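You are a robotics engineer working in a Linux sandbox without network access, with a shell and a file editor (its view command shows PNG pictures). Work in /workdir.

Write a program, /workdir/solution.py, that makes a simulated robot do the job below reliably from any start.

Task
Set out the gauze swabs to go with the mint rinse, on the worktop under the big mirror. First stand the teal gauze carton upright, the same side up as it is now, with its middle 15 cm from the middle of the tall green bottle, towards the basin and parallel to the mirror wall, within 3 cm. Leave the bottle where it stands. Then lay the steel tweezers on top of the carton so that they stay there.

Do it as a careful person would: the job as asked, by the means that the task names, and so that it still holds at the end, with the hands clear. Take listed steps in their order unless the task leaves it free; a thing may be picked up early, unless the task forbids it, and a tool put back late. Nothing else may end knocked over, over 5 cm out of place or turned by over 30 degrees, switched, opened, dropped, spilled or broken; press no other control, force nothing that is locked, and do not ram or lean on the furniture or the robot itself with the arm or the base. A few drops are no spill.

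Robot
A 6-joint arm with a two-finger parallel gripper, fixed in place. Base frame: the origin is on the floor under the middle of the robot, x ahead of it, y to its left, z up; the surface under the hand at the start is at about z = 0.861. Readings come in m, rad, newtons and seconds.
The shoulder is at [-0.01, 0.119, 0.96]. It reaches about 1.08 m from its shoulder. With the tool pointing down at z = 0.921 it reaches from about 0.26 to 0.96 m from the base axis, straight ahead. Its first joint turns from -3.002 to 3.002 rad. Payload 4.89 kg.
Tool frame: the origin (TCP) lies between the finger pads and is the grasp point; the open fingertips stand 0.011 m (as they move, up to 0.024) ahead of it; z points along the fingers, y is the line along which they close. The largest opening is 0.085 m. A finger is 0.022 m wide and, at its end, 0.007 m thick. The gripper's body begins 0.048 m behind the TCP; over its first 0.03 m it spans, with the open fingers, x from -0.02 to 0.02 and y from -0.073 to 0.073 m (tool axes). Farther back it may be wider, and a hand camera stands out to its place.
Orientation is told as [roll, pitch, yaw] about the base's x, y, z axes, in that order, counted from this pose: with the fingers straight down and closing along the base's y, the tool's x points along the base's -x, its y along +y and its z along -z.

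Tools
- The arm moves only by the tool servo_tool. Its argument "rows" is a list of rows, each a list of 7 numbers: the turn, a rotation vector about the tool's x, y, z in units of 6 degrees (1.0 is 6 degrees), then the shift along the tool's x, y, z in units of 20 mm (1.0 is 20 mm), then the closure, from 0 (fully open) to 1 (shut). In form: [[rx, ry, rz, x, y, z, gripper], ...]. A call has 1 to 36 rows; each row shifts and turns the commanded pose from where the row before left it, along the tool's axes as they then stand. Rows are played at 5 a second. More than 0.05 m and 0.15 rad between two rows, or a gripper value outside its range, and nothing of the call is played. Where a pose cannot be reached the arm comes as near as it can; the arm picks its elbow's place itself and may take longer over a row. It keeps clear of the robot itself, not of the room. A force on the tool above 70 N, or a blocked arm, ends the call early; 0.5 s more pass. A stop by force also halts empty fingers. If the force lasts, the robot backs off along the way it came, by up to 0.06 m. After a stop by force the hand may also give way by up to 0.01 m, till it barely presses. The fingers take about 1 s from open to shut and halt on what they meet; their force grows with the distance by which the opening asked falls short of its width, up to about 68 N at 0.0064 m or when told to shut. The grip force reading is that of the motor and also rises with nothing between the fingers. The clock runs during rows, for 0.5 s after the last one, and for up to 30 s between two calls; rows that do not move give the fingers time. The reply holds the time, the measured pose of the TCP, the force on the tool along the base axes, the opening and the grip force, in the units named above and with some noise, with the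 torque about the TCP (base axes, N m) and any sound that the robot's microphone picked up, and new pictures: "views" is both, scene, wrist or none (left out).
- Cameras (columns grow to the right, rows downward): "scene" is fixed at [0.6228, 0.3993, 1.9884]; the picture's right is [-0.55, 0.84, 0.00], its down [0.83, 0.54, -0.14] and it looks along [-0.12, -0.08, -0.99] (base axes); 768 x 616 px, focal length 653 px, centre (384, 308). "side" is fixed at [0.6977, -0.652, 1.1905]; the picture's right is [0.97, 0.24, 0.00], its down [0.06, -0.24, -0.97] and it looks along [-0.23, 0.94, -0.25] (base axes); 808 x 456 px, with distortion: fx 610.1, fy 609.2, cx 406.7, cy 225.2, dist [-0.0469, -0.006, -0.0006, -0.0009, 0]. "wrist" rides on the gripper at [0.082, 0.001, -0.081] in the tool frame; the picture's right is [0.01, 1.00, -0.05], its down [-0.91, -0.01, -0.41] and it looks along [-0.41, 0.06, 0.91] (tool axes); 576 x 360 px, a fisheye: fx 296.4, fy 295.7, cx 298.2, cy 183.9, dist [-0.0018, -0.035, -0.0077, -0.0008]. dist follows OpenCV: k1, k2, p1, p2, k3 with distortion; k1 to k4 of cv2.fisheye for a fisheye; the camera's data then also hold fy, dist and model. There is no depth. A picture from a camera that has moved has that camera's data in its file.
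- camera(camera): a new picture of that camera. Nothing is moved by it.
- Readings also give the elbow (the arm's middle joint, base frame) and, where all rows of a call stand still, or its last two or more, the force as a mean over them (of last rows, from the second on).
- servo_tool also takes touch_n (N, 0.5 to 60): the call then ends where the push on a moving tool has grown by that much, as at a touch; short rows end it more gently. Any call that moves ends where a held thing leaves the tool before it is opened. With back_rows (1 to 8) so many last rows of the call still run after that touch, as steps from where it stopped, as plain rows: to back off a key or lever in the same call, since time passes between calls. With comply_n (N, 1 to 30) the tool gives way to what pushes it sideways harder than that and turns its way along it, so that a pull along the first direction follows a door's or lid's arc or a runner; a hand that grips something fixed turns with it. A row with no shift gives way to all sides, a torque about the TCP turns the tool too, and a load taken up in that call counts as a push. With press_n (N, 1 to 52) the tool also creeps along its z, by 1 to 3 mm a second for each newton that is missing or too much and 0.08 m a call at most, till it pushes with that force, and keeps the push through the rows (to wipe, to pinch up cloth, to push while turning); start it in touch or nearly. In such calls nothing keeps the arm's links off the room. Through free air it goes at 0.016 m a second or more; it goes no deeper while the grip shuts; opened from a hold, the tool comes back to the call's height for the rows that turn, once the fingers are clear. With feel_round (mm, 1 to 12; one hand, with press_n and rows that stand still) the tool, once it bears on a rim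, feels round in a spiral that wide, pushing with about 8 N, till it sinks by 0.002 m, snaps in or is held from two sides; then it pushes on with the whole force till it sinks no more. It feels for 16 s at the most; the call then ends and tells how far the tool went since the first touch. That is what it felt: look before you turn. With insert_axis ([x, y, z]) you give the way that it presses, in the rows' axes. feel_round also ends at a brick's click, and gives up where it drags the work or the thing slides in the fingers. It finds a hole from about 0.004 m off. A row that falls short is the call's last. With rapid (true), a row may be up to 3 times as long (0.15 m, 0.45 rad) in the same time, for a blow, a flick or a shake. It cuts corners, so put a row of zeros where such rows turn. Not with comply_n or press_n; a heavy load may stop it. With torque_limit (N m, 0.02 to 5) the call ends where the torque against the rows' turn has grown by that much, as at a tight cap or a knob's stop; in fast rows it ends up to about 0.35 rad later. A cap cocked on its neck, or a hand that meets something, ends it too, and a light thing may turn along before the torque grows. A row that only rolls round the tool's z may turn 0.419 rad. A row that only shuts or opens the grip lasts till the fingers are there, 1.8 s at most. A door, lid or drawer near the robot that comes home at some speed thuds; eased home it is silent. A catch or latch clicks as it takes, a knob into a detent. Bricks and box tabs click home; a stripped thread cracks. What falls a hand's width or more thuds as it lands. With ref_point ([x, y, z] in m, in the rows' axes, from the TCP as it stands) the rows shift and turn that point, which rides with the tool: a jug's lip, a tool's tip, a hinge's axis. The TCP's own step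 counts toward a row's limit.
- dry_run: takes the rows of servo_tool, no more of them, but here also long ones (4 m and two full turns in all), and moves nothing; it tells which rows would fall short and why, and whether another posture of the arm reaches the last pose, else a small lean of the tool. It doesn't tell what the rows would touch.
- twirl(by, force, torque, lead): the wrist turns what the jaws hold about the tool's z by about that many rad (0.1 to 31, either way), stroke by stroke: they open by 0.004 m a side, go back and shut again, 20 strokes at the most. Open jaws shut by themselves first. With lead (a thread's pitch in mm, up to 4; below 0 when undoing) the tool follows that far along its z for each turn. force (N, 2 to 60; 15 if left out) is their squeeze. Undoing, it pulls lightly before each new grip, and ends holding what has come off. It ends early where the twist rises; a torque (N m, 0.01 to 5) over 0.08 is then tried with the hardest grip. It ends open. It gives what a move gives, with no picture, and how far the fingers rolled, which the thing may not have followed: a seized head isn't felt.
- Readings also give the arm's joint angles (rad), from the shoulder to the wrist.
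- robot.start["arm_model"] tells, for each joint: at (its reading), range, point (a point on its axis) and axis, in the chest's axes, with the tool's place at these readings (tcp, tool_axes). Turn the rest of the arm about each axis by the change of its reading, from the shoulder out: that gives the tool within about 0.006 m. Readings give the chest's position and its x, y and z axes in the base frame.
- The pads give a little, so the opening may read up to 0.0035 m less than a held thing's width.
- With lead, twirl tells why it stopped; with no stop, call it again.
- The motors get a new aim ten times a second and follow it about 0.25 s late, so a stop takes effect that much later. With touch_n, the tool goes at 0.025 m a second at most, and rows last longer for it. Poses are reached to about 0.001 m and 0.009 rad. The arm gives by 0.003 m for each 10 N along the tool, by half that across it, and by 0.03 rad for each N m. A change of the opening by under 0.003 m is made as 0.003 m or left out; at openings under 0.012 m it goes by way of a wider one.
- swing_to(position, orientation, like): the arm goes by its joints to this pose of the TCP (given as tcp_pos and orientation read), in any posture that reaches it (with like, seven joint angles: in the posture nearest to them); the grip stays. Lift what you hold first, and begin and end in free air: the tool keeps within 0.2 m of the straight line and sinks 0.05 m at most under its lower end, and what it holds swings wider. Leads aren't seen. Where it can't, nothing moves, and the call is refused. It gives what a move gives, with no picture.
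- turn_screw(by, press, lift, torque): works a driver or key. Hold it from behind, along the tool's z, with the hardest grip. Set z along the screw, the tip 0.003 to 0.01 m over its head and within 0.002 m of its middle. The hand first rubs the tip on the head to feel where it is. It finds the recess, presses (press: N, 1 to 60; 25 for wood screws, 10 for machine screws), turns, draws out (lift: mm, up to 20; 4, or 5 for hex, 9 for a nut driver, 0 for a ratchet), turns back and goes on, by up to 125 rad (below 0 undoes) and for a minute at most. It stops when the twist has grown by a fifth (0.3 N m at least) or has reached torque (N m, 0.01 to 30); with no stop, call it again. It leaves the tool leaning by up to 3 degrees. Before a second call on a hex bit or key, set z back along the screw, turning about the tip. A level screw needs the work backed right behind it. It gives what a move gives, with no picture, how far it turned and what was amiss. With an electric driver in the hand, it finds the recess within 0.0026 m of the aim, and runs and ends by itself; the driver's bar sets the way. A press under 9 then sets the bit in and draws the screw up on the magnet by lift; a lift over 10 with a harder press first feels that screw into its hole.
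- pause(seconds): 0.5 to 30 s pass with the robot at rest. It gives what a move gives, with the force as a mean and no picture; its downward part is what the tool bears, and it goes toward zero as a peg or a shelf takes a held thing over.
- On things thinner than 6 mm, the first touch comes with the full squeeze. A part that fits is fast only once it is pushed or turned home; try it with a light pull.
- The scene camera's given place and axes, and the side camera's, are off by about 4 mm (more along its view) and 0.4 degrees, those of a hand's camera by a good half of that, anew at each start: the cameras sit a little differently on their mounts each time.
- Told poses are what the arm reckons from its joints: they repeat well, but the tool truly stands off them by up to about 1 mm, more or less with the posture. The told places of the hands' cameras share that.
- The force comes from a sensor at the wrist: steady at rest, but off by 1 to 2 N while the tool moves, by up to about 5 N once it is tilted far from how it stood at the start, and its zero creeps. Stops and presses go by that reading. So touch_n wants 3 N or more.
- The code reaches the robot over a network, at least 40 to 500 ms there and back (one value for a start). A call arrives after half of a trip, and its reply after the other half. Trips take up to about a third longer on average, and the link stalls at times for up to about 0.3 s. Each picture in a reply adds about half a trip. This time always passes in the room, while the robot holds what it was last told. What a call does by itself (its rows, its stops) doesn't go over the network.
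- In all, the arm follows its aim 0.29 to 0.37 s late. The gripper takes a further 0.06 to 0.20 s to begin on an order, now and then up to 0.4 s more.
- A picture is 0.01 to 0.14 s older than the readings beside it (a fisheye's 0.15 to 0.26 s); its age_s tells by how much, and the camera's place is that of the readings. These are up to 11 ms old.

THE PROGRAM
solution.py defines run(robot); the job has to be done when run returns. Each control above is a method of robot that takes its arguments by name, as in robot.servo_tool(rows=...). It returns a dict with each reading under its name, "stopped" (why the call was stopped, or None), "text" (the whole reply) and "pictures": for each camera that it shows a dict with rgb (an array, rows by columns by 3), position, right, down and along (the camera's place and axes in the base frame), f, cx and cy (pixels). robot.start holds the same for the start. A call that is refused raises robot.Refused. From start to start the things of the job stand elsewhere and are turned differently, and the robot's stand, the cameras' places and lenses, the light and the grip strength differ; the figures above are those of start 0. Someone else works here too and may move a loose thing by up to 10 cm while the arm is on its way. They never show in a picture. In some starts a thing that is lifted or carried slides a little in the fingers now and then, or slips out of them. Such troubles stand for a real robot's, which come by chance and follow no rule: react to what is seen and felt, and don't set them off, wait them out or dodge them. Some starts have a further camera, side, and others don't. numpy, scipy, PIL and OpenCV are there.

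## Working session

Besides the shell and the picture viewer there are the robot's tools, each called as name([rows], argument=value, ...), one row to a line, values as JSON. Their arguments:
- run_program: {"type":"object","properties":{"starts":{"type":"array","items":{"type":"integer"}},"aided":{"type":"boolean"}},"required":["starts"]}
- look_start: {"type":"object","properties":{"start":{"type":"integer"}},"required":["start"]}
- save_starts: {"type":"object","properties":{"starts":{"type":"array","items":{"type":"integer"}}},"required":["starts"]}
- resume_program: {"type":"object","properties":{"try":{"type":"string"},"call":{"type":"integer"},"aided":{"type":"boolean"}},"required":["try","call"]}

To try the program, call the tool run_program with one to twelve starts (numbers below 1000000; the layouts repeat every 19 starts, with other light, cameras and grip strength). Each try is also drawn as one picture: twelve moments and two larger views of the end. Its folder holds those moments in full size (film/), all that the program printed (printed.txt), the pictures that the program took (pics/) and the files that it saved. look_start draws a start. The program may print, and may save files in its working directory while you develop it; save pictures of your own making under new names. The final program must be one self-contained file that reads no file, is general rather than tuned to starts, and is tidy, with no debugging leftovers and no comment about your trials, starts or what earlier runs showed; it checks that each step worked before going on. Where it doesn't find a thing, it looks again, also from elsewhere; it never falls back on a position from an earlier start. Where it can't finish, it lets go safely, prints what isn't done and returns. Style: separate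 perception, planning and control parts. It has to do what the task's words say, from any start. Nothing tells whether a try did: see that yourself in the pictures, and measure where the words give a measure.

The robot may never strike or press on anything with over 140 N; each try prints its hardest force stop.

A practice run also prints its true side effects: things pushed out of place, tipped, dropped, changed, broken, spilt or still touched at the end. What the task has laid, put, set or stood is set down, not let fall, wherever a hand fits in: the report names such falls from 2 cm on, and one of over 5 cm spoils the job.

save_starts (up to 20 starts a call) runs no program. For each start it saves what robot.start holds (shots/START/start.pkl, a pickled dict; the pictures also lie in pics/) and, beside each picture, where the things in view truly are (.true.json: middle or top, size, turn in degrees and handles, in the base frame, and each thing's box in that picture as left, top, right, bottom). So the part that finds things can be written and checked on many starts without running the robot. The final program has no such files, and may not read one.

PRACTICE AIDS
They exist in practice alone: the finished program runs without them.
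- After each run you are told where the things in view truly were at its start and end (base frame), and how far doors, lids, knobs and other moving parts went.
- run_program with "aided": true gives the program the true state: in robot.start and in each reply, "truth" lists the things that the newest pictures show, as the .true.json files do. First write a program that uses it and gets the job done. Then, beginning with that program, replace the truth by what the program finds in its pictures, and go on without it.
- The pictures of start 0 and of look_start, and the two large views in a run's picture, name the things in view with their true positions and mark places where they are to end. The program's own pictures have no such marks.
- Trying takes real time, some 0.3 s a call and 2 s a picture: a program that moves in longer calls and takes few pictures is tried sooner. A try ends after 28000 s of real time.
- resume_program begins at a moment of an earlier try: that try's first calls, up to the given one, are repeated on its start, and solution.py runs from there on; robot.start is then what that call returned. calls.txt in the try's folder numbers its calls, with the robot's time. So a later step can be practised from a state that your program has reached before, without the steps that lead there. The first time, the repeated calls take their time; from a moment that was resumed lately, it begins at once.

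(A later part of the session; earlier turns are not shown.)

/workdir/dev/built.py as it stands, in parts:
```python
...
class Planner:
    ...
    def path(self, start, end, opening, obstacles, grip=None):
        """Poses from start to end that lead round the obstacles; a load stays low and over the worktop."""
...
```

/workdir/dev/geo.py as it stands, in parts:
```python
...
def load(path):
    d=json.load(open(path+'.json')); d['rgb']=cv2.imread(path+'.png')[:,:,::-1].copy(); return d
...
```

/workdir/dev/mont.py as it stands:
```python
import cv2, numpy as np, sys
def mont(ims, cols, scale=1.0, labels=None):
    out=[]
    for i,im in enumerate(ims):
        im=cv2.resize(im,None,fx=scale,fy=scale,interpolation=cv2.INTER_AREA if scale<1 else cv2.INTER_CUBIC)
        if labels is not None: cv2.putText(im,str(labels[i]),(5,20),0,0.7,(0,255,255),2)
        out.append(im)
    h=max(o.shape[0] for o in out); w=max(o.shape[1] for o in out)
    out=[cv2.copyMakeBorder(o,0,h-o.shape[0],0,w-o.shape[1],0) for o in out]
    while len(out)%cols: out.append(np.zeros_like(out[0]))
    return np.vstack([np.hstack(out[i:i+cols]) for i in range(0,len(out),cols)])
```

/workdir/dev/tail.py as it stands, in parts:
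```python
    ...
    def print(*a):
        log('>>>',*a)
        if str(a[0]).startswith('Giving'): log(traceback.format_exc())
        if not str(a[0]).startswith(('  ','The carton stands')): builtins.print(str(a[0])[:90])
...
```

View /workdir/runs/021_start7100/film.png

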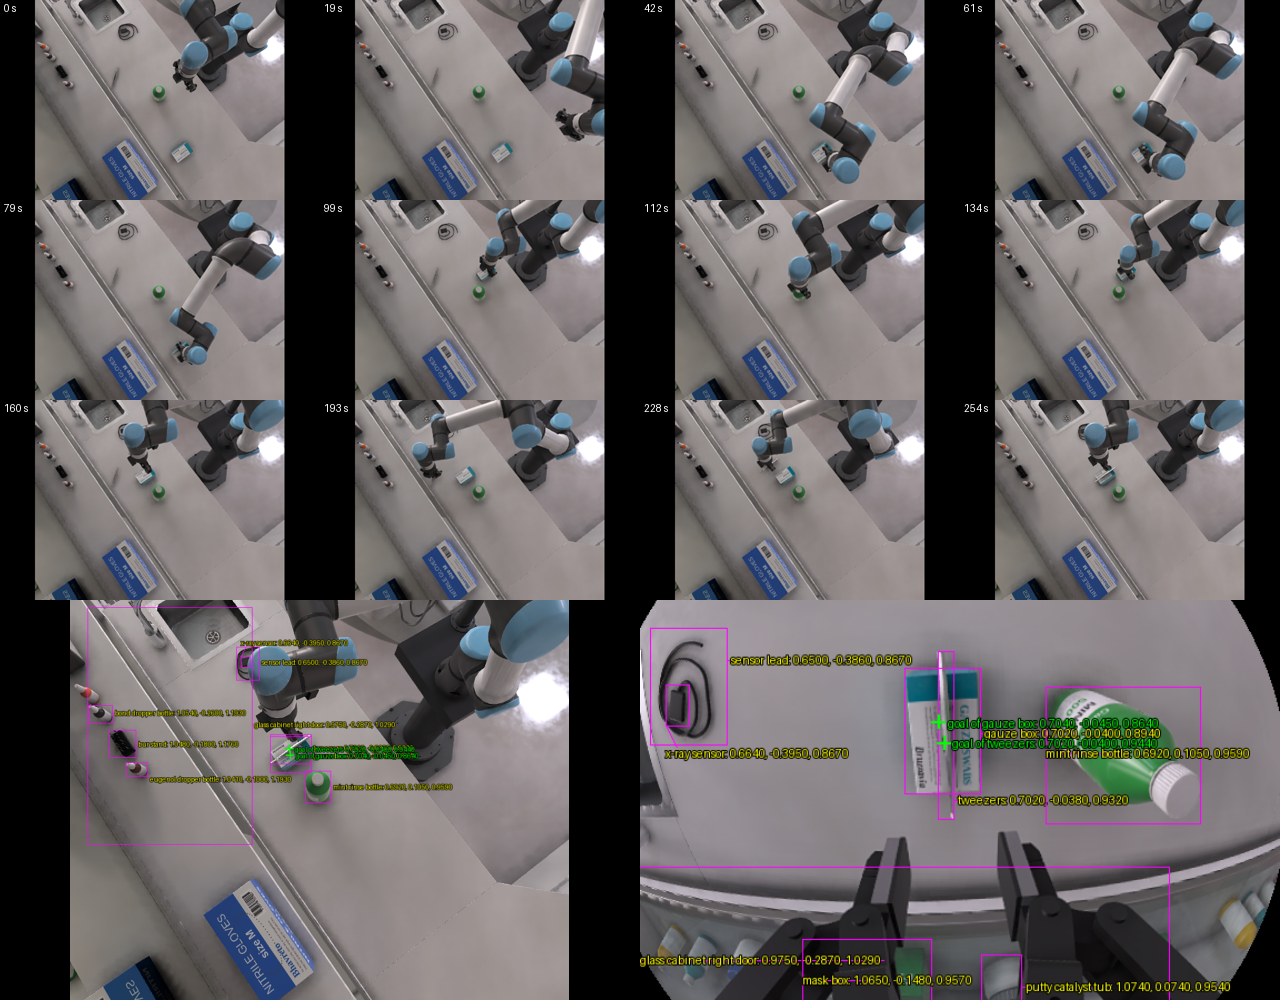

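```bash
cd /workdir && python3 - <<'E'
import sys; sys.path.insert(0,'dev')
import cv2
from mont import mont
ks=[30,34,37,49,53,66,73,81]
cv2.imwrite('dev/a.png',mont([cv2.imread(f'runs/021_start7105/pics/{k:03d}_wrist.png') for k in ks],4,0.62,[str(k) for k in ks]))
E
sed -n 53,82p runs/021_start7105/calls.txt | cut -d' ' -f1,2 | tr '\n' ';'
```

```text
53 124.8;54 126.1;55 128.2;56 130.1;57 131.5;58 133.2;59 134.8;60 136.3;61 137.6;62 139.7;63 141.0;64 144.6;65 145.8;66 149.9;67 151.2;68 154.4;69 155.7;70 159.3;71 160.6;72 162.9;73 164.8;74 167.3;75 168.6;76 170.3;77 172.4;78 175.6;79 176.9;80 181.8;81 183.1;82 186.2;
```

View /workdir/dev/a.png

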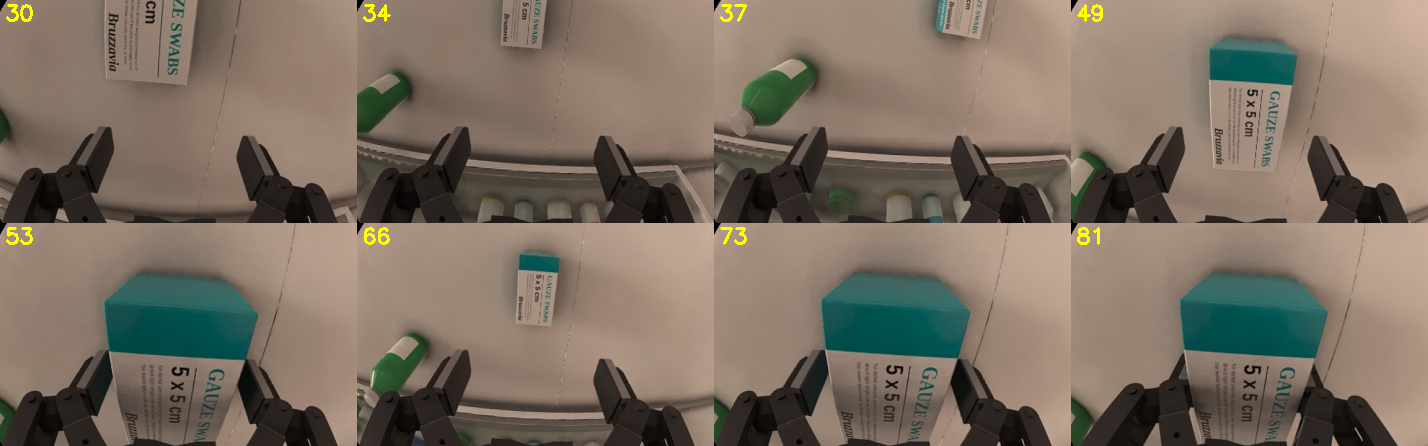

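```bash
cd /workdir && cp solution.py dev/final_v1.py && head -3 runs/021_start7105/calls.txt && tail -2 runs/021_start7105/calls.txt && ls runs/021_start7105/pics | grep png | tail -3 && sed -n 36,53p runs/021_start7105/calls.txt | cut -d' ' -f1,2 | tr '\n' ';'; for k in 049 053 063 073 081; do python3 -c "
import json;d=json.load(open('runs/021_start7105/pics/${k}_wrist.json'));print($k,{a:b for a,b in d.items() if 'time' in a or 'age' in a})"; done
cat > solution.py <<'E'
def run(robot):
    d = robot.start
    print(d["time"], d["tcp_pos"], d["gripper_width"], d["gripper_force"], d["ft_force"], d["stopped"])
E
```

```text
1 1.1 s servo_tool
2 3.6 s servo_tool
3 4.8 s servo_tool
136 299.2 s servo_tool
137 300.5 s servo_tool
159_wrist.png
161_wrist.png
170_wrist.png
36 88.3;37 90.8;38 93.9;39 95.2;40 97.3;41 99.2;42 100.7;43 102.3;44 104.5;45 106.4;46 109.7;47 111.0;48 113.5;49 114.7;50 118.0;51 119.3;52 121.7;53 124.8;  File "<string>", line 2
    import json;d=json.load(open('runs/021_start7105/pics/049_wrist.json'));print(049,{a:b for a,b in d.items() if 'time' in a or 'age' in a})
                                                                                  ^
SyntaxError: leading zeros in decimal integer literals are not permitted; use an 0o prefix for octal integers
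  File "<string>", line 2
    import json;d=json.load(open('runs/021_start7105/pics/053_wrist.json'));print(053,{a:b for a,b in d.items() if 'time' in a or 'age' in a})
                                                                                  ^
SyntaxError: leading zeros in decimal integer literals are not permitted; use an 0o prefix for octal integers
  File "<string>", line 2
    import json;d=json.load(open('runs/021_start7105/pics/063_wrist.json'));print(063,{a:b for a,b in d.items() if 'time' in a or 'age' in a})
                                                                                  ^
SyntaxError: leading zeros in decimal integer literals are not permitted; use an 0o prefix for octal integers
  File "<string>", line 2
    import json;d=json.load(open('runs/021_start7105/pics/073_wrist.json'));print(073,{a:b for a,b in d.items() if 'time' in a or 'age' in a})
                                                                                  ^
SyntaxError: leading zeros in decimal integer literals are not permitted; use an 0o prefix for octal integers
  File "<string>", line 2
    import json;d=json.load(open('runs/021_start7105/pics/081_wrist.json'));print(081,{a:b for a,b in d.items() if 'time' in a or 'age' in a})
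                                                                                  ^
SyntaxError: leading zeros in decimal integer literals are not permitted; use an 0o prefix for octal integers
```

resume_program(try="021_start7105", call=44)

```text
start 7105: the program ran to its end; ended at 105 s after 0 calls; force stops 0; side effects: st gauze box is still touched; picture: runs/022_start7105/film.png
truly, at the start (base frame, m): gauze box middle [0.578, 0.615, 0.89], turned 4.0 degrees; mirror worktop top [0.564, 0.234, 0.86], turned 4.0 degrees; tweezers middle [0.482, -0.142, 0.864], turned -19.0 degrees; mint rinse bottle middle [0.662, 0.317, 0.955], turned 4.0 degrees; glass cabinet right door middle [0.877, -0.15, 1.025], slid to 0.1237 (shut 0.0, open 0.72); eugenol dropper bottle middle [0.954, -0.087, 1.189], turned -86.0 degrees
truly, at the end (base frame, m): gauze box middle [0.494, 0.587, 0.89], turned 3.0 degrees; mirror worktop top [0.564, 0.234, 0.86], turned 4.0 degrees; tweezers middle [0.482, -0.142, 0.864], turned -19.0 degrees; corner cabinet top drawer middle [0.499, 0.506, 0.715], slid to 0.0 (shut 0.0, open 0.36); mint rinse bottle middle [0.662, 0.317, 0.955], turned 4.0 degrees; glass cabinet left door middle [0.816, 0.589, 1.025], slid to 0.0 (shut 0.0, open 0.72); corner cabinet second drawer middle [0.499, 0.506, 0.552], slid to 0.0 (shut 0.0, open 0.36); root file box middle [0.405, 0.27, 0.684], turned -83.0 degrees; root file box middle [0.346, 0.262, 0.684], turned -83.0 degrees; mirror cabinet top drawer middle [0.465, 0.201, 0.715], slid to 0.0528 (shut 0.0, open 0.36); gum gel bottle middle [0.929, 0.633, 0.971], turned -86.0 degrees; alcohol bottle middle [0.934, 0.553, 0.983], turned -86.0 degrees
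truly, parts that move: glass cabinet right door slides from 0 (shut) to 720 (open) mm: 123.7 at the start, 123.7 to 123.7 on the way, 123.7 at the end; glass cabinet left door slides from 0 (shut) to 720 (open) mm: 0 at the start, 0 to 0 on the way, 0 at the end; corner cabinet top drawer slides from 0 (shut) to 360 (open) mm: 0 at the start, 0 to 0 on the way, 0 at the end; mirror cabinet top drawer slides from 0 (shut) to 360 (open) mm: 52.8 at the start, 52.8 to 52.8 on the way, 52.8 at the end; corner cabinet second drawer slides from 0 (shut) to 360 (open) mm: 0 at the start, 0 to 0 on the way, 0 at the end; mirror cabinet second drawer slides from 0 (shut) to 360 (open) mm: 0 at the start, 0 to 0 on the way, 0 at the end
104.5 [0.4919, 0.5866, 0.8978] 0.058 4.9 [0.0, -0.1, 0.2] stopped in row 2: the held thing left the tool; the commanded pose is now the measured one
```

resume_program(try="021_start7105", call=60)

```text
start 7105: the program ran to its end; ended at 137 s after 0 calls; force stops 0; side effects: st gauze box is still touched; picture: runs/023_start7105/film.png
truly, at the start (base frame, m): gauze box middle [0.578, 0.615, 0.89], turned 4.0 degrees; mirror worktop top [0.564, 0.234, 0.86], turned 4.0 degrees; tweezers middle [0.482, -0.142, 0.864], turned -19.0 degrees; mint rinse bottle middle [0.662, 0.317, 0.955], turned 4.0 degrees; glass cabinet right door middle [0.877, -0.15, 1.025], slid to 0.1237 (shut 0.0, open 0.72); eugenol dropper bottle middle [0.954, -0.087, 1.189], turned -86.0 degrees
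truly, at the end (base frame, m): gauze box middle [0.494, 0.588, 0.89], turned 3.0 degrees; mirror worktop top [0.564, 0.234, 0.86], turned 4.0 degrees; tweezers middle [0.482, -0.142, 0.864], turned -19.0 degrees; corner cabinet top drawer middle [0.499, 0.506, 0.715], slid to 0.0 (shut 0.0, open 0.36); mint rinse bottle middle [0.662, 0.317, 0.955], turned 4.0 degrees; glass cabinet left door middle [0.816, 0.589, 1.025], slid to 0.0 (shut 0.0, open 0.72); corner cabinet second drawer middle [0.499, 0.506, 0.552], slid to 0.0 (shut 0.0, open 0.36); root file box middle [0.405, 0.27, 0.684], turned -83.0 degrees; root file box middle [0.346, 0.262, 0.684], turned -83.0 degrees; mirror cabinet top drawer middle [0.465, 0.201, 0.715], slid to 0.0528 (shut 0.0, open 0.36); gum gel bottle middle [0.929, 0.633, 0.971], turned -86.0 degrees; alcohol bottle middle [0.934, 0.553, 0.983], turned -86.0 degrees
truly, parts that move: glass cabinet right door slides from 0 (shut) to 720 (open) mm: 123.7 at the start, 123.7 to 123.7 on the way, 123.7 at the end; corner cabinet top drawer slides from 0 (shut) to 360 (open) mm: 0 at the start, 0 to 0 on the way, 0 at the end; glass cabinet left door slides from 0 (shut) to 720 (open) mm: 0 at the start, 0 to 0 on the way, 0 at the end; corner cabinet second drawer slides from 0 (shut) to 360 (open) mm: 0 at the start, 0 to 0 on the way, 0 at the end; mirror cabinet top drawer slides from 0 (shut) to 360 (open) mm: 52.8 at the start, 52.8 to 52.8 on the way, 52.8 at the end
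136.3 [0.4924, 0.587, 0.8987] 0.0576 3.6 [-0.2, 0.4, 0.6] None
```

```bash
cd /workdir && cp dev/final_v1.py solution.py && md5sum solution.py && wc -l solution.py && cat solution.py | head -400
```

```text
db78b79dfa68f5e625409f5165ade901  solution.py
1344 solution.py
"""Stand the gauze carton beside the mint rinse, then lay the tweezers on the carton.

Perception turns pictures into the poses of the things, planning chooses
grips and paths that keep clear of the room, control moves the arm, and the
job runs look - act - check until both steps are seen to hold.
Lengths are in metres, angles in radians, places in the robot's base frame.
"""
import contextlib
import itertools
from dataclasses import dataclass, replace

import cv2
import numpy as np
from scipy import ndimage, optimize, sparse
from scipy.sparse.csgraph import dijkstra
from scipy.spatial.transform import Rotation
from scipy.special import expit

# The task.
GOAL_DISTANCE = 0.15
GOAL_TOLERANCE = 0.03

# The furniture. Its place and the worktop's true height are measured.
NOMINAL_HEIGHT = 0.861
WORKTOP_DEPTH = 0.50
BOARD_HEIGHTS = (0.033, 0.055)      # the white board at the foot of the glass cabinet
CABINET_HEIGHT = 0.30
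BASIN_RIM = 0.06
SHELF_SETBACK = 0.03                # how far back the things on the cabinet stand

# Rough shapes of the things. The fits refine their sizes.
CARTON_SIZE = (0.11, 0.06, 0.06)
CARTON_BAND = 0.21                  # share of the top's length that is printed teal
BOTTLE_RADIUS, BOTTLE_HEIGHT = 0.035, 0.19
BOTTLE_LAYERS = (                   # top down: bottom, top, radius, green all round
    (0.168, 0.190, 0.017, False), (0.158, 0.164, 0.017, True), (0.148, 0.155, 0.023, True),
    (0.138, 0.146, 0.028, True), (0.128, 0.137, 0.032, True), (0.090, 0.127, 0.035, True),
    (0.022, 0.090, 0.036, False), (0.003, 0.022, 0.035, True))
TWEEZERS_SIZE = (0.15, 0.017, 0.008)

# The hand.
FULL_OPENING = 0.085
TOOL_DOWN = np.diag([-1.0, 1.0, -1.0])
UP = np.array([0.0, 0.0, 1.0])


class Trouble(Exception):
    """A step did not work out; the job looks again and decides anew."""


# --------------------------------------------------------------------------
# Geometry
# --------------------------------------------------------------------------

def heading(yaw):
    return np.array([np.cos(yaw), np.sin(yaw)])


def wrap(angle, period=2 * np.pi):
    return (angle + period / 2) % period - period / 2


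def about_z(yaw):
    return Rotation.from_euler("z", yaw).as_matrix()


def at_height(xy, z):
    xy = np.asarray(xy, float)
    return np.concatenate([xy, np.full(xy.shape[:-1] + (1,), z)], axis=-1)


def distance(a, b):
    return float(np.linalg.norm(np.subtract(a, b)))


def fingertip_reach(opening):
    """How far the fingertips stand ahead of the TCP; they swing on an arc."""
    return float(np.interp(opening, [0.0, 0.02, 0.04, 0.06, 0.085],
                           [0.024, 0.024, 0.0225, 0.019, 0.011]))


@dataclass(frozen=True)
class Room:
    """The worktop: its height, the direction to the cabinet and that cabinet's distance."""
    height: float
    yaw: float
    wall: float

    @property
    def inward(self):
        return heading(self.yaw)

    @property
    def along(self):
        return heading(self.yaw + np.pi / 2)

    def wall_gap(self, xy):
        return self.wall - xy @ self.inward

    def edge_gap(self, xy):
        return WORKTOP_DEPTH - self.wall_gap(xy)

    def place(self, wall_gap, along):
        return (np.multiply.outer(self.wall - wall_gap, self.inward)
                + np.multiply.outer(along, self.along))

    def gap(self, points):
        """Distance from the glass cabinet and from what stands on it."""
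        ahead = self.wall_gap(points[..., :2])
        above = points[..., 2] - self.height - CABINET_HEIGHT
        return np.minimum(np.maximum(ahead, above), ahead + SHELF_SETBACK)


@dataclass(frozen=True)
class Box:
    """The carton, or the tweezers' bounds: middle, height of the foot, long axis, size."""
    xy: np.ndarray
    foot: float
    yaw: float
    size: tuple

    @property
    def top(self):
        return self.foot + self.size[2]

    def points(self, shares):
        """Points given as shares of the size: -0.5..0.5 along and across, 0..1 upwards."""
        local = np.asarray(shares, float) * self.size
        return local @ about_z(self.yaw).T + at_height(self.xy, self.foot)

    def corners(self):
        return self.points(list(itertools.product((-0.5, 0.5), (-0.5, 0.5), (0, 1))))

    def gap(self, points):
        middle = at_height(self.xy, (self.foot + self.top) / 2)
        over = np.abs((points - middle) @ about_z(self.yaw)) - np.array(self.size) / 2
        return np.linalg.norm(np.maximum(over, 0), axis=-1) + np.minimum(over.max(axis=-1), 0)


@dataclass(frozen=True)
class Bottle:
    xy: np.ndarray
    foot: float
    radius: float = BOTTLE_RADIUS
    height: float = BOTTLE_HEIGHT

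    @property
    def top(self):
        return self.foot + self.height

    def corners(self):
        ring = heading(np.linspace(0, 2 * np.pi, 16, endpoint=False)).T * self.radius
        return np.vstack([at_height(self.xy + ring * girth, self.foot + self.height * share)
                          for share, girth in ((0, 1), (0.78, 1), (1, 0.55))])

    def gap(self, points):
        aside = np.linalg.norm(points[..., :2] - self.xy, axis=-1) - self.radius
        above = points[..., 2] - self.top
        return np.where((aside > 0) & (above > 0), np.hypot(aside, above), np.maximum(aside, above))


# --------------------------------------------------------------------------
# Perception
# --------------------------------------------------------------------------

class View:
    """One picture of the wrist's fisheye camera, white-balanced, with the hand masked out."""

    def __init__(self, picture, tcp, tool_axes, opening):
        self.tcp = tcp
        self.eye = np.array(picture["position"], float)
        self.axes = np.array([picture["right"], picture["down"], picture["along"]], float)
        self.focal = np.array([picture["f"], picture.get("fy", picture["f"])], float)
        self.centre = np.array([picture["cx"], picture["cy"]], float) - 0.5
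        self.angles, self.radii = self._lens_curve(picture)
        rgb = cv2.GaussianBlur(np.asarray(picture["rgb"], np.float32), (0, 0), 0.7) + 1
        self.shape = rgb.shape[:2]
        self.rays = self._pixel_rays()
        self.valid = ~self._lens_rim(rgb) & ~self._hand_mask(tcp, tool_axes, opening)
        brightness = rgb.mean(axis=2)
        cast = np.median((rgb / brightness[..., None])[self.valid], axis=0)
        colour = (rgb / cast / np.median(brightness[self.valid])).astype(np.float32)
        self.grey = colour.mean(axis=2)
        hue, saturation, value = cv2.split(cv2.cvtColor(colour, cv2.COLOR_RGB2HSV))
        vivid = np.clip((saturation - 0.15) / 0.24, 0, 1) * (value > 0.2) * self.valid
        self.green = vivid * ((hue > 100) & (hue < 162))
        self.teal = vivid * ((hue > 168) & (hue < 212))

    @staticmethod
    def _lens_curve(picture):
        """Angles off the optical axis, and the radii (in focal lengths) at which they show."""
        angles = np.linspace(0, 1.4, 600)
        k = list(picture.get("dist", (0, 0)))
        if picture.get("model") == "fisheye":
            return angles, angles * np.polyval(k[::-1] + [1], angles ** 2)
        radii = np.tan(angles) * np.polyval([k[1], k[0], 1], np.tan(angles) ** 2)
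        return angles, np.maximum.accumulate(radii)

    def _pixel_rays(self):
        offset = (np.dstack(np.indices(self.shape)[::-1]) - self.centre) / self.focal
        radius = np.linalg.norm(offset, axis=2) + 1e-9
        angle = np.interp(radius, np.maximum.accumulate(self.radii), self.angles)
        return np.dstack([offset * (np.sin(angle) / radius)[..., None], np.cos(angle)]) @ self.axes

    def _lens_rim(self, rgb):
        """The black corners outside the lens's image circle."""
        black = (rgb.max(axis=2) < 0.15 * np.median(rgb)) & (self.rays @ self.axes[2] < np.cos(0.85))
        return ndimage.binary_dilation(ndimage.binary_opening(black, iterations=2), iterations=7)

    def _hand_mask(self, tcp, tool_axes, opening):
        tip, pad = fingertip_reach(opening), opening / 2
        parts = (   # cross-sections: z, half extent in x, inner and outer y
            ((tip, 0.011, pad, pad + 0.008), (tip - 0.04, 0.012, pad, pad + 0.016)),
            ((tip - 0.038, 0.02, pad, pad + 0.016), (tip - 0.056, 0.02, pad - 0.018, pad + 0.034),
             (-0.075, 0.02, 0.0, 0.075)))
        mask = np.zeros(self.shape, bool)
        for sections, side in itertools.product(parts, (-1, 1)):
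            points = [(x, side * y, z) for z, half, *ys in sections for x in (-half, half) for y in ys]
            mask |= self.silhouette(np.array(points) @ tool_axes.T + tcp, margin=9)
        return mask

    def project(self, points):
        local = (points - self.eye) @ self.axes.T
        aside = np.linalg.norm(local[..., :2], axis=-1) + 1e-9
        radius = np.interp(np.arctan2(aside, local[..., 2]), self.angles, self.radii, right=2.0)
        return local[..., :2] * (radius / aside)[..., None] * self.focal + self.centre

    def silhouette(self, corners, margin):
        """The pixels covered by the convex body with these corners, grown by margin pixels."""
        share = np.linspace(0, 0.5, 4)[:, None, None, None]
        points = corners[:, None] * share + corners[None] * (1 - share)
        hull = cv2.convexHull(np.round(self.project(points.reshape(-1, 3))).astype(np.int32))
        mask = np.zeros(self.shape, np.uint8)
        cv2.fillConvexPoly(mask, hull, 1)
        cv2.polylines(mask, [hull], True, 1, 2 * margin + 1)
        return mask > 0

    def sample(self, image, points):
        """The image's values where a grid of points shows; zero outside the picture."""
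        pixels = self.project(points).astype(np.float32)
        return cv2.remap(image.astype(np.float32), pixels[..., 0], pixels[..., 1], cv2.INTER_LINEAR)

    def on_plane(self, rays, height):
        reach = (height - self.eye[2]) / np.minimum(rays[..., 2:], -0.05)
        return self.eye[:2] + rays[..., :2] * reach


def masked_blur(image, seen, sigma):
    weight = seen.astype(np.float32)
    return (cv2.GaussianBlur(image * weight, (0, 0), sigma)
            / (cv2.GaussianBlur(weight, (0, 0), sigma) + 1e-4))


def find_room(views, height):
    """Find the cabinet's white foot board: a long bright stripe that runs along the mirror wall."""
    low, high = BOARD_HEIGHTS

    def stripe_strength(yaw, walls):
        line = Room(height, yaw, 0.0).place(*np.meshgrid(-walls, np.arange(-0.5, 0.7, 0.01)))
        total, count = 0.0, 20.0
        for view in views:
            below, lower, upper, above = (at_height(line, height + z) for z in
                                          (low - 0.006, low + 0.005, high - 0.005, high + 0.006))
            seen = view.sample(view.valid, below) * view.sample(view.valid, above) > 0.99
            shade = np.log(view.grey)
            step = (2 * np.clip(view.sample(shade, lower) - view.sample(shade, below), -0.4, 0.4)
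                    + np.clip(view.sample(shade, upper) - view.sample(shade, above), -0.4, 0.4))
            total, count = total + (step * seen).sum(axis=0), count + seen.sum(axis=0)
        return total / count

    def best(yaws, walls):
        table = np.array([stripe_strength(yaw, walls) for yaw in yaws])
        i, j = np.unravel_index(table.argmax(), table.shape)
        return yaws[i], walls[j], table[i, j]

    yaw, wall, _ = best(np.radians(np.arange(-30, 30.1, 1.0)), np.arange(0.6, 1.15, 0.004))
    yaw, wall, strength = best(yaw + np.radians(np.arange(-1, 1.1, 0.2)),
                               wall + np.arange(-0.012, 0.012, 0.001))
    return Room(height, float(yaw), float(wall)) if strength > 0.25 else None


def find_basin(view, room):
    """The basin, a wide dark hollow in the worktop with a sharp rim round it, or None."""
    cell = 0.005
    grid = room.place(*np.meshgrid(np.arange(0.07, WORKTOP_DEPTH - 0.02, cell),
                                   np.arange(-1.3, 1.3, cell)))
    points = at_height(grid, room.height)
    seen = view.sample(view.valid & (view.green + view.teal < 0.3), points) > 0.99
    if not seen.any():
        return None
    grey = view.sample(view.grey, points)
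    grey /= np.median(grey[seen])
    labels, count = ndimage.label(ndimage.binary_opening(seen & (grey < 0.65), np.ones((11, 11))))
    for blob in sorted((labels == i + 1 for i in range(count)), key=np.sum, reverse=True):
        rim = ndimage.binary_dilation(blob, iterations=5) & ~ndimage.binary_dilation(blob, iterations=2) & seen
        if blob.sum() * cell ** 2 > 0.015 and rim.any() and np.median(grey[rim]) > 1.5 * np.median(grey[blob]):
            spots = grid[blob] @ np.array([room.inward, room.along]).T
            middle = (spots.min(axis=0) + spots.max(axis=0)) / 2 @ [room.inward, room.along]
            return Box(middle, room.height, room.yaw, (*(np.ptp(spots, axis=0) + 2 * BASIN_RIM), 0.0))
    return None


def solid_part(colour):
    """Where a colour fills an area, leaving out print and specks."""
    return cv2.morphologyEx((colour > 0.6).astype(np.uint8), cv2.MORPH_OPEN, np.ones((5, 5))) > 0


def colour_patches(view, colour, room):
    """Patches of a colour that may stand on the worktop, largest first, each with its nearest spot."""
    solid = solid_part(colour)
    labels, count = ndimage.label(ndimage.binary_dilation(solid, iterations=2))
    patches = sorted((solid & (labels == i + 1) for i in range(count)), key=np.sum, reverse=True)
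    for patch in patches[:5]:
        spots = view.on_plane(view.rays[patch], room.height)
        nearest = spots[np.linalg.norm(spots - view.eye[:2], axis=1).argmin()]
        if len(spots) > 60 and room.wall_gap(nearest) > 0 and room.edge_gap(nearest) > -0.04:
            yield patch, nearest


def fit_shape(view, colour, usable, build, paint, guess, prior, blurs):
    """Adjust a shape's numbers until its painted picture matches a colour map.

    build makes the shape from the numbers, paint draws it with soft edges, and
    prior gives extra residuals. Returns the numbers and the overlap reached (0..1).
    """
    numbers, overlap = np.array(guess, float), 0.0
    solid = solid_part(colour)
    for blur in blurs:
        window = view.silhouette(build(numbers).corners(), int(6 + 4 * blur)) & usable
        stride = max(1, int(np.sqrt(window.sum() / (6000 / blur))))
        window = window[::stride, ::stride]
        if window.sum() < 50:
            return numbers, 0.0
        rays = view.rays[::stride, ::stride][window]
        seen = masked_blur(colour.astype(np.float32), usable, blur)[::stride, ::stride][window]
        sharpness = 1.7 * view.focal[0] / np.hypot(blur, 0.7)

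        def residuals(x):
            return np.append((paint(build(x), view.eye, rays, sharpness, seen) - seen) * stride, prior(x))

        numbers = optimize.least_squares(residuals, numbers, x_scale="jac", ftol=1e-4, max_nfev=15).x
        painted = paint(build(numbers), view.eye, rays, sharpness, seen) > 0.5
        either = painted | solid[::stride, ::stride][window]
        overlap = (painted & (seen > 0.3)).sum() / max(either.sum(), 1)
    return numbers, overlap


def share_in_view(view, usable, corners):
    return float(view.sample(usable, (corners[:, None] + corners[None]) / 2).mean())


def paint_bottle(bottle, eye, rays, sharpness, seen):
    """How green each ray should be; on the cap and the label, whatever is seen counts as right."""
    axis = bottle.xy - eye[:2]
    closest = rays[:, :2] @ axis / ((rays[:, :2] ** 2).sum(axis=1) + 1e-9)
    climb = np.where(np.abs(rays[:, 2]) < 1e-6, 1e-6, rays[:, 2])
    painted = np.zeros(len(rays))
    for low, high, radius, green in BOTTLE_LAYERS[::-1]:
        ends = [(bottle.foot + z * bottle.height / BOTTLE_HEIGHT - eye[2]) / climb for z in (low, high)]
        reach = np.clip(np.clip(closest, np.minimum(*ends), np.maximum(*ends)), 0.01, 3.0)
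        miss = np.linalg.norm(rays[:, :2] * reach[:, None] - axis, axis=1)
        cover = expit((radius * bottle.radius / BOTTLE_RADIUS - miss) / reach * sharpness)
        painted += cover * ((1.0 if green else seen) - painted)
    return painted


def find_bottle(view, room):
    """The upright green bottle, or None."""
    usable = view.valid & ~ndimage.binary_dilation(view.teal > 0.5, iterations=3)
    nominal = np.array([BOTTLE_RADIUS, BOTTLE_HEIGHT])

    def build(x):
        return Bottle(x[:2], room.height, x[2], x[3])

    for patch, _ in colour_patches(view, view.green, room):
        middle = view.rays[patch].mean(axis=0)
        fits = [fit_shape(view, view.green, usable, build, paint_bottle,
                          [*view.on_plane(middle, room.height + z), *nominal],
                          lambda x: 300 * (x[2:] / nominal - 1), (6, 3))
                for z in (0.012, 0.07, 0.12) if room.height + z < view.eye[2] - 0.03]
        numbers, overlap = fit_shape(view, view.green, usable, build, paint_bottle,
                                     max(fits, key=lambda fit: fit[1])[0],
                                     lambda x: 60 * (x[2:] / nominal - 1), (2, 1))
        bottle = build(numbers)
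        if (overlap > 0.8 and np.abs(numbers[2:] / nominal - 1).max() < 0.15
                and room.wall_gap(bottle.xy) > 0.02 and share_in_view(view, usable, bottle.corners()) > 0.45):
            return bottle
    return None


def paint_convex(corners, eye, rays, sharpness):
    """How far each ray is covered by the convex body with these corners, which lies below the eye."""
    sights = corners - eye
    flat = sights[:, :2] / np.maximum(-sights[:, 2:], 1e-3)
    outline = sights[cv2.convexHull(flat.astype(np.float32), returnPoints=False)[:, 0]]
    normals = np.cross(outline, np.roll(outline, 1, axis=0))
    normals *= (np.sign(normals @ sights.mean(axis=0)) / (np.linalg.norm(normals, axis=1) + 1e-12))[:, None]
    return expit((normals @ rays.T).min(axis=0) * sharpness)
```

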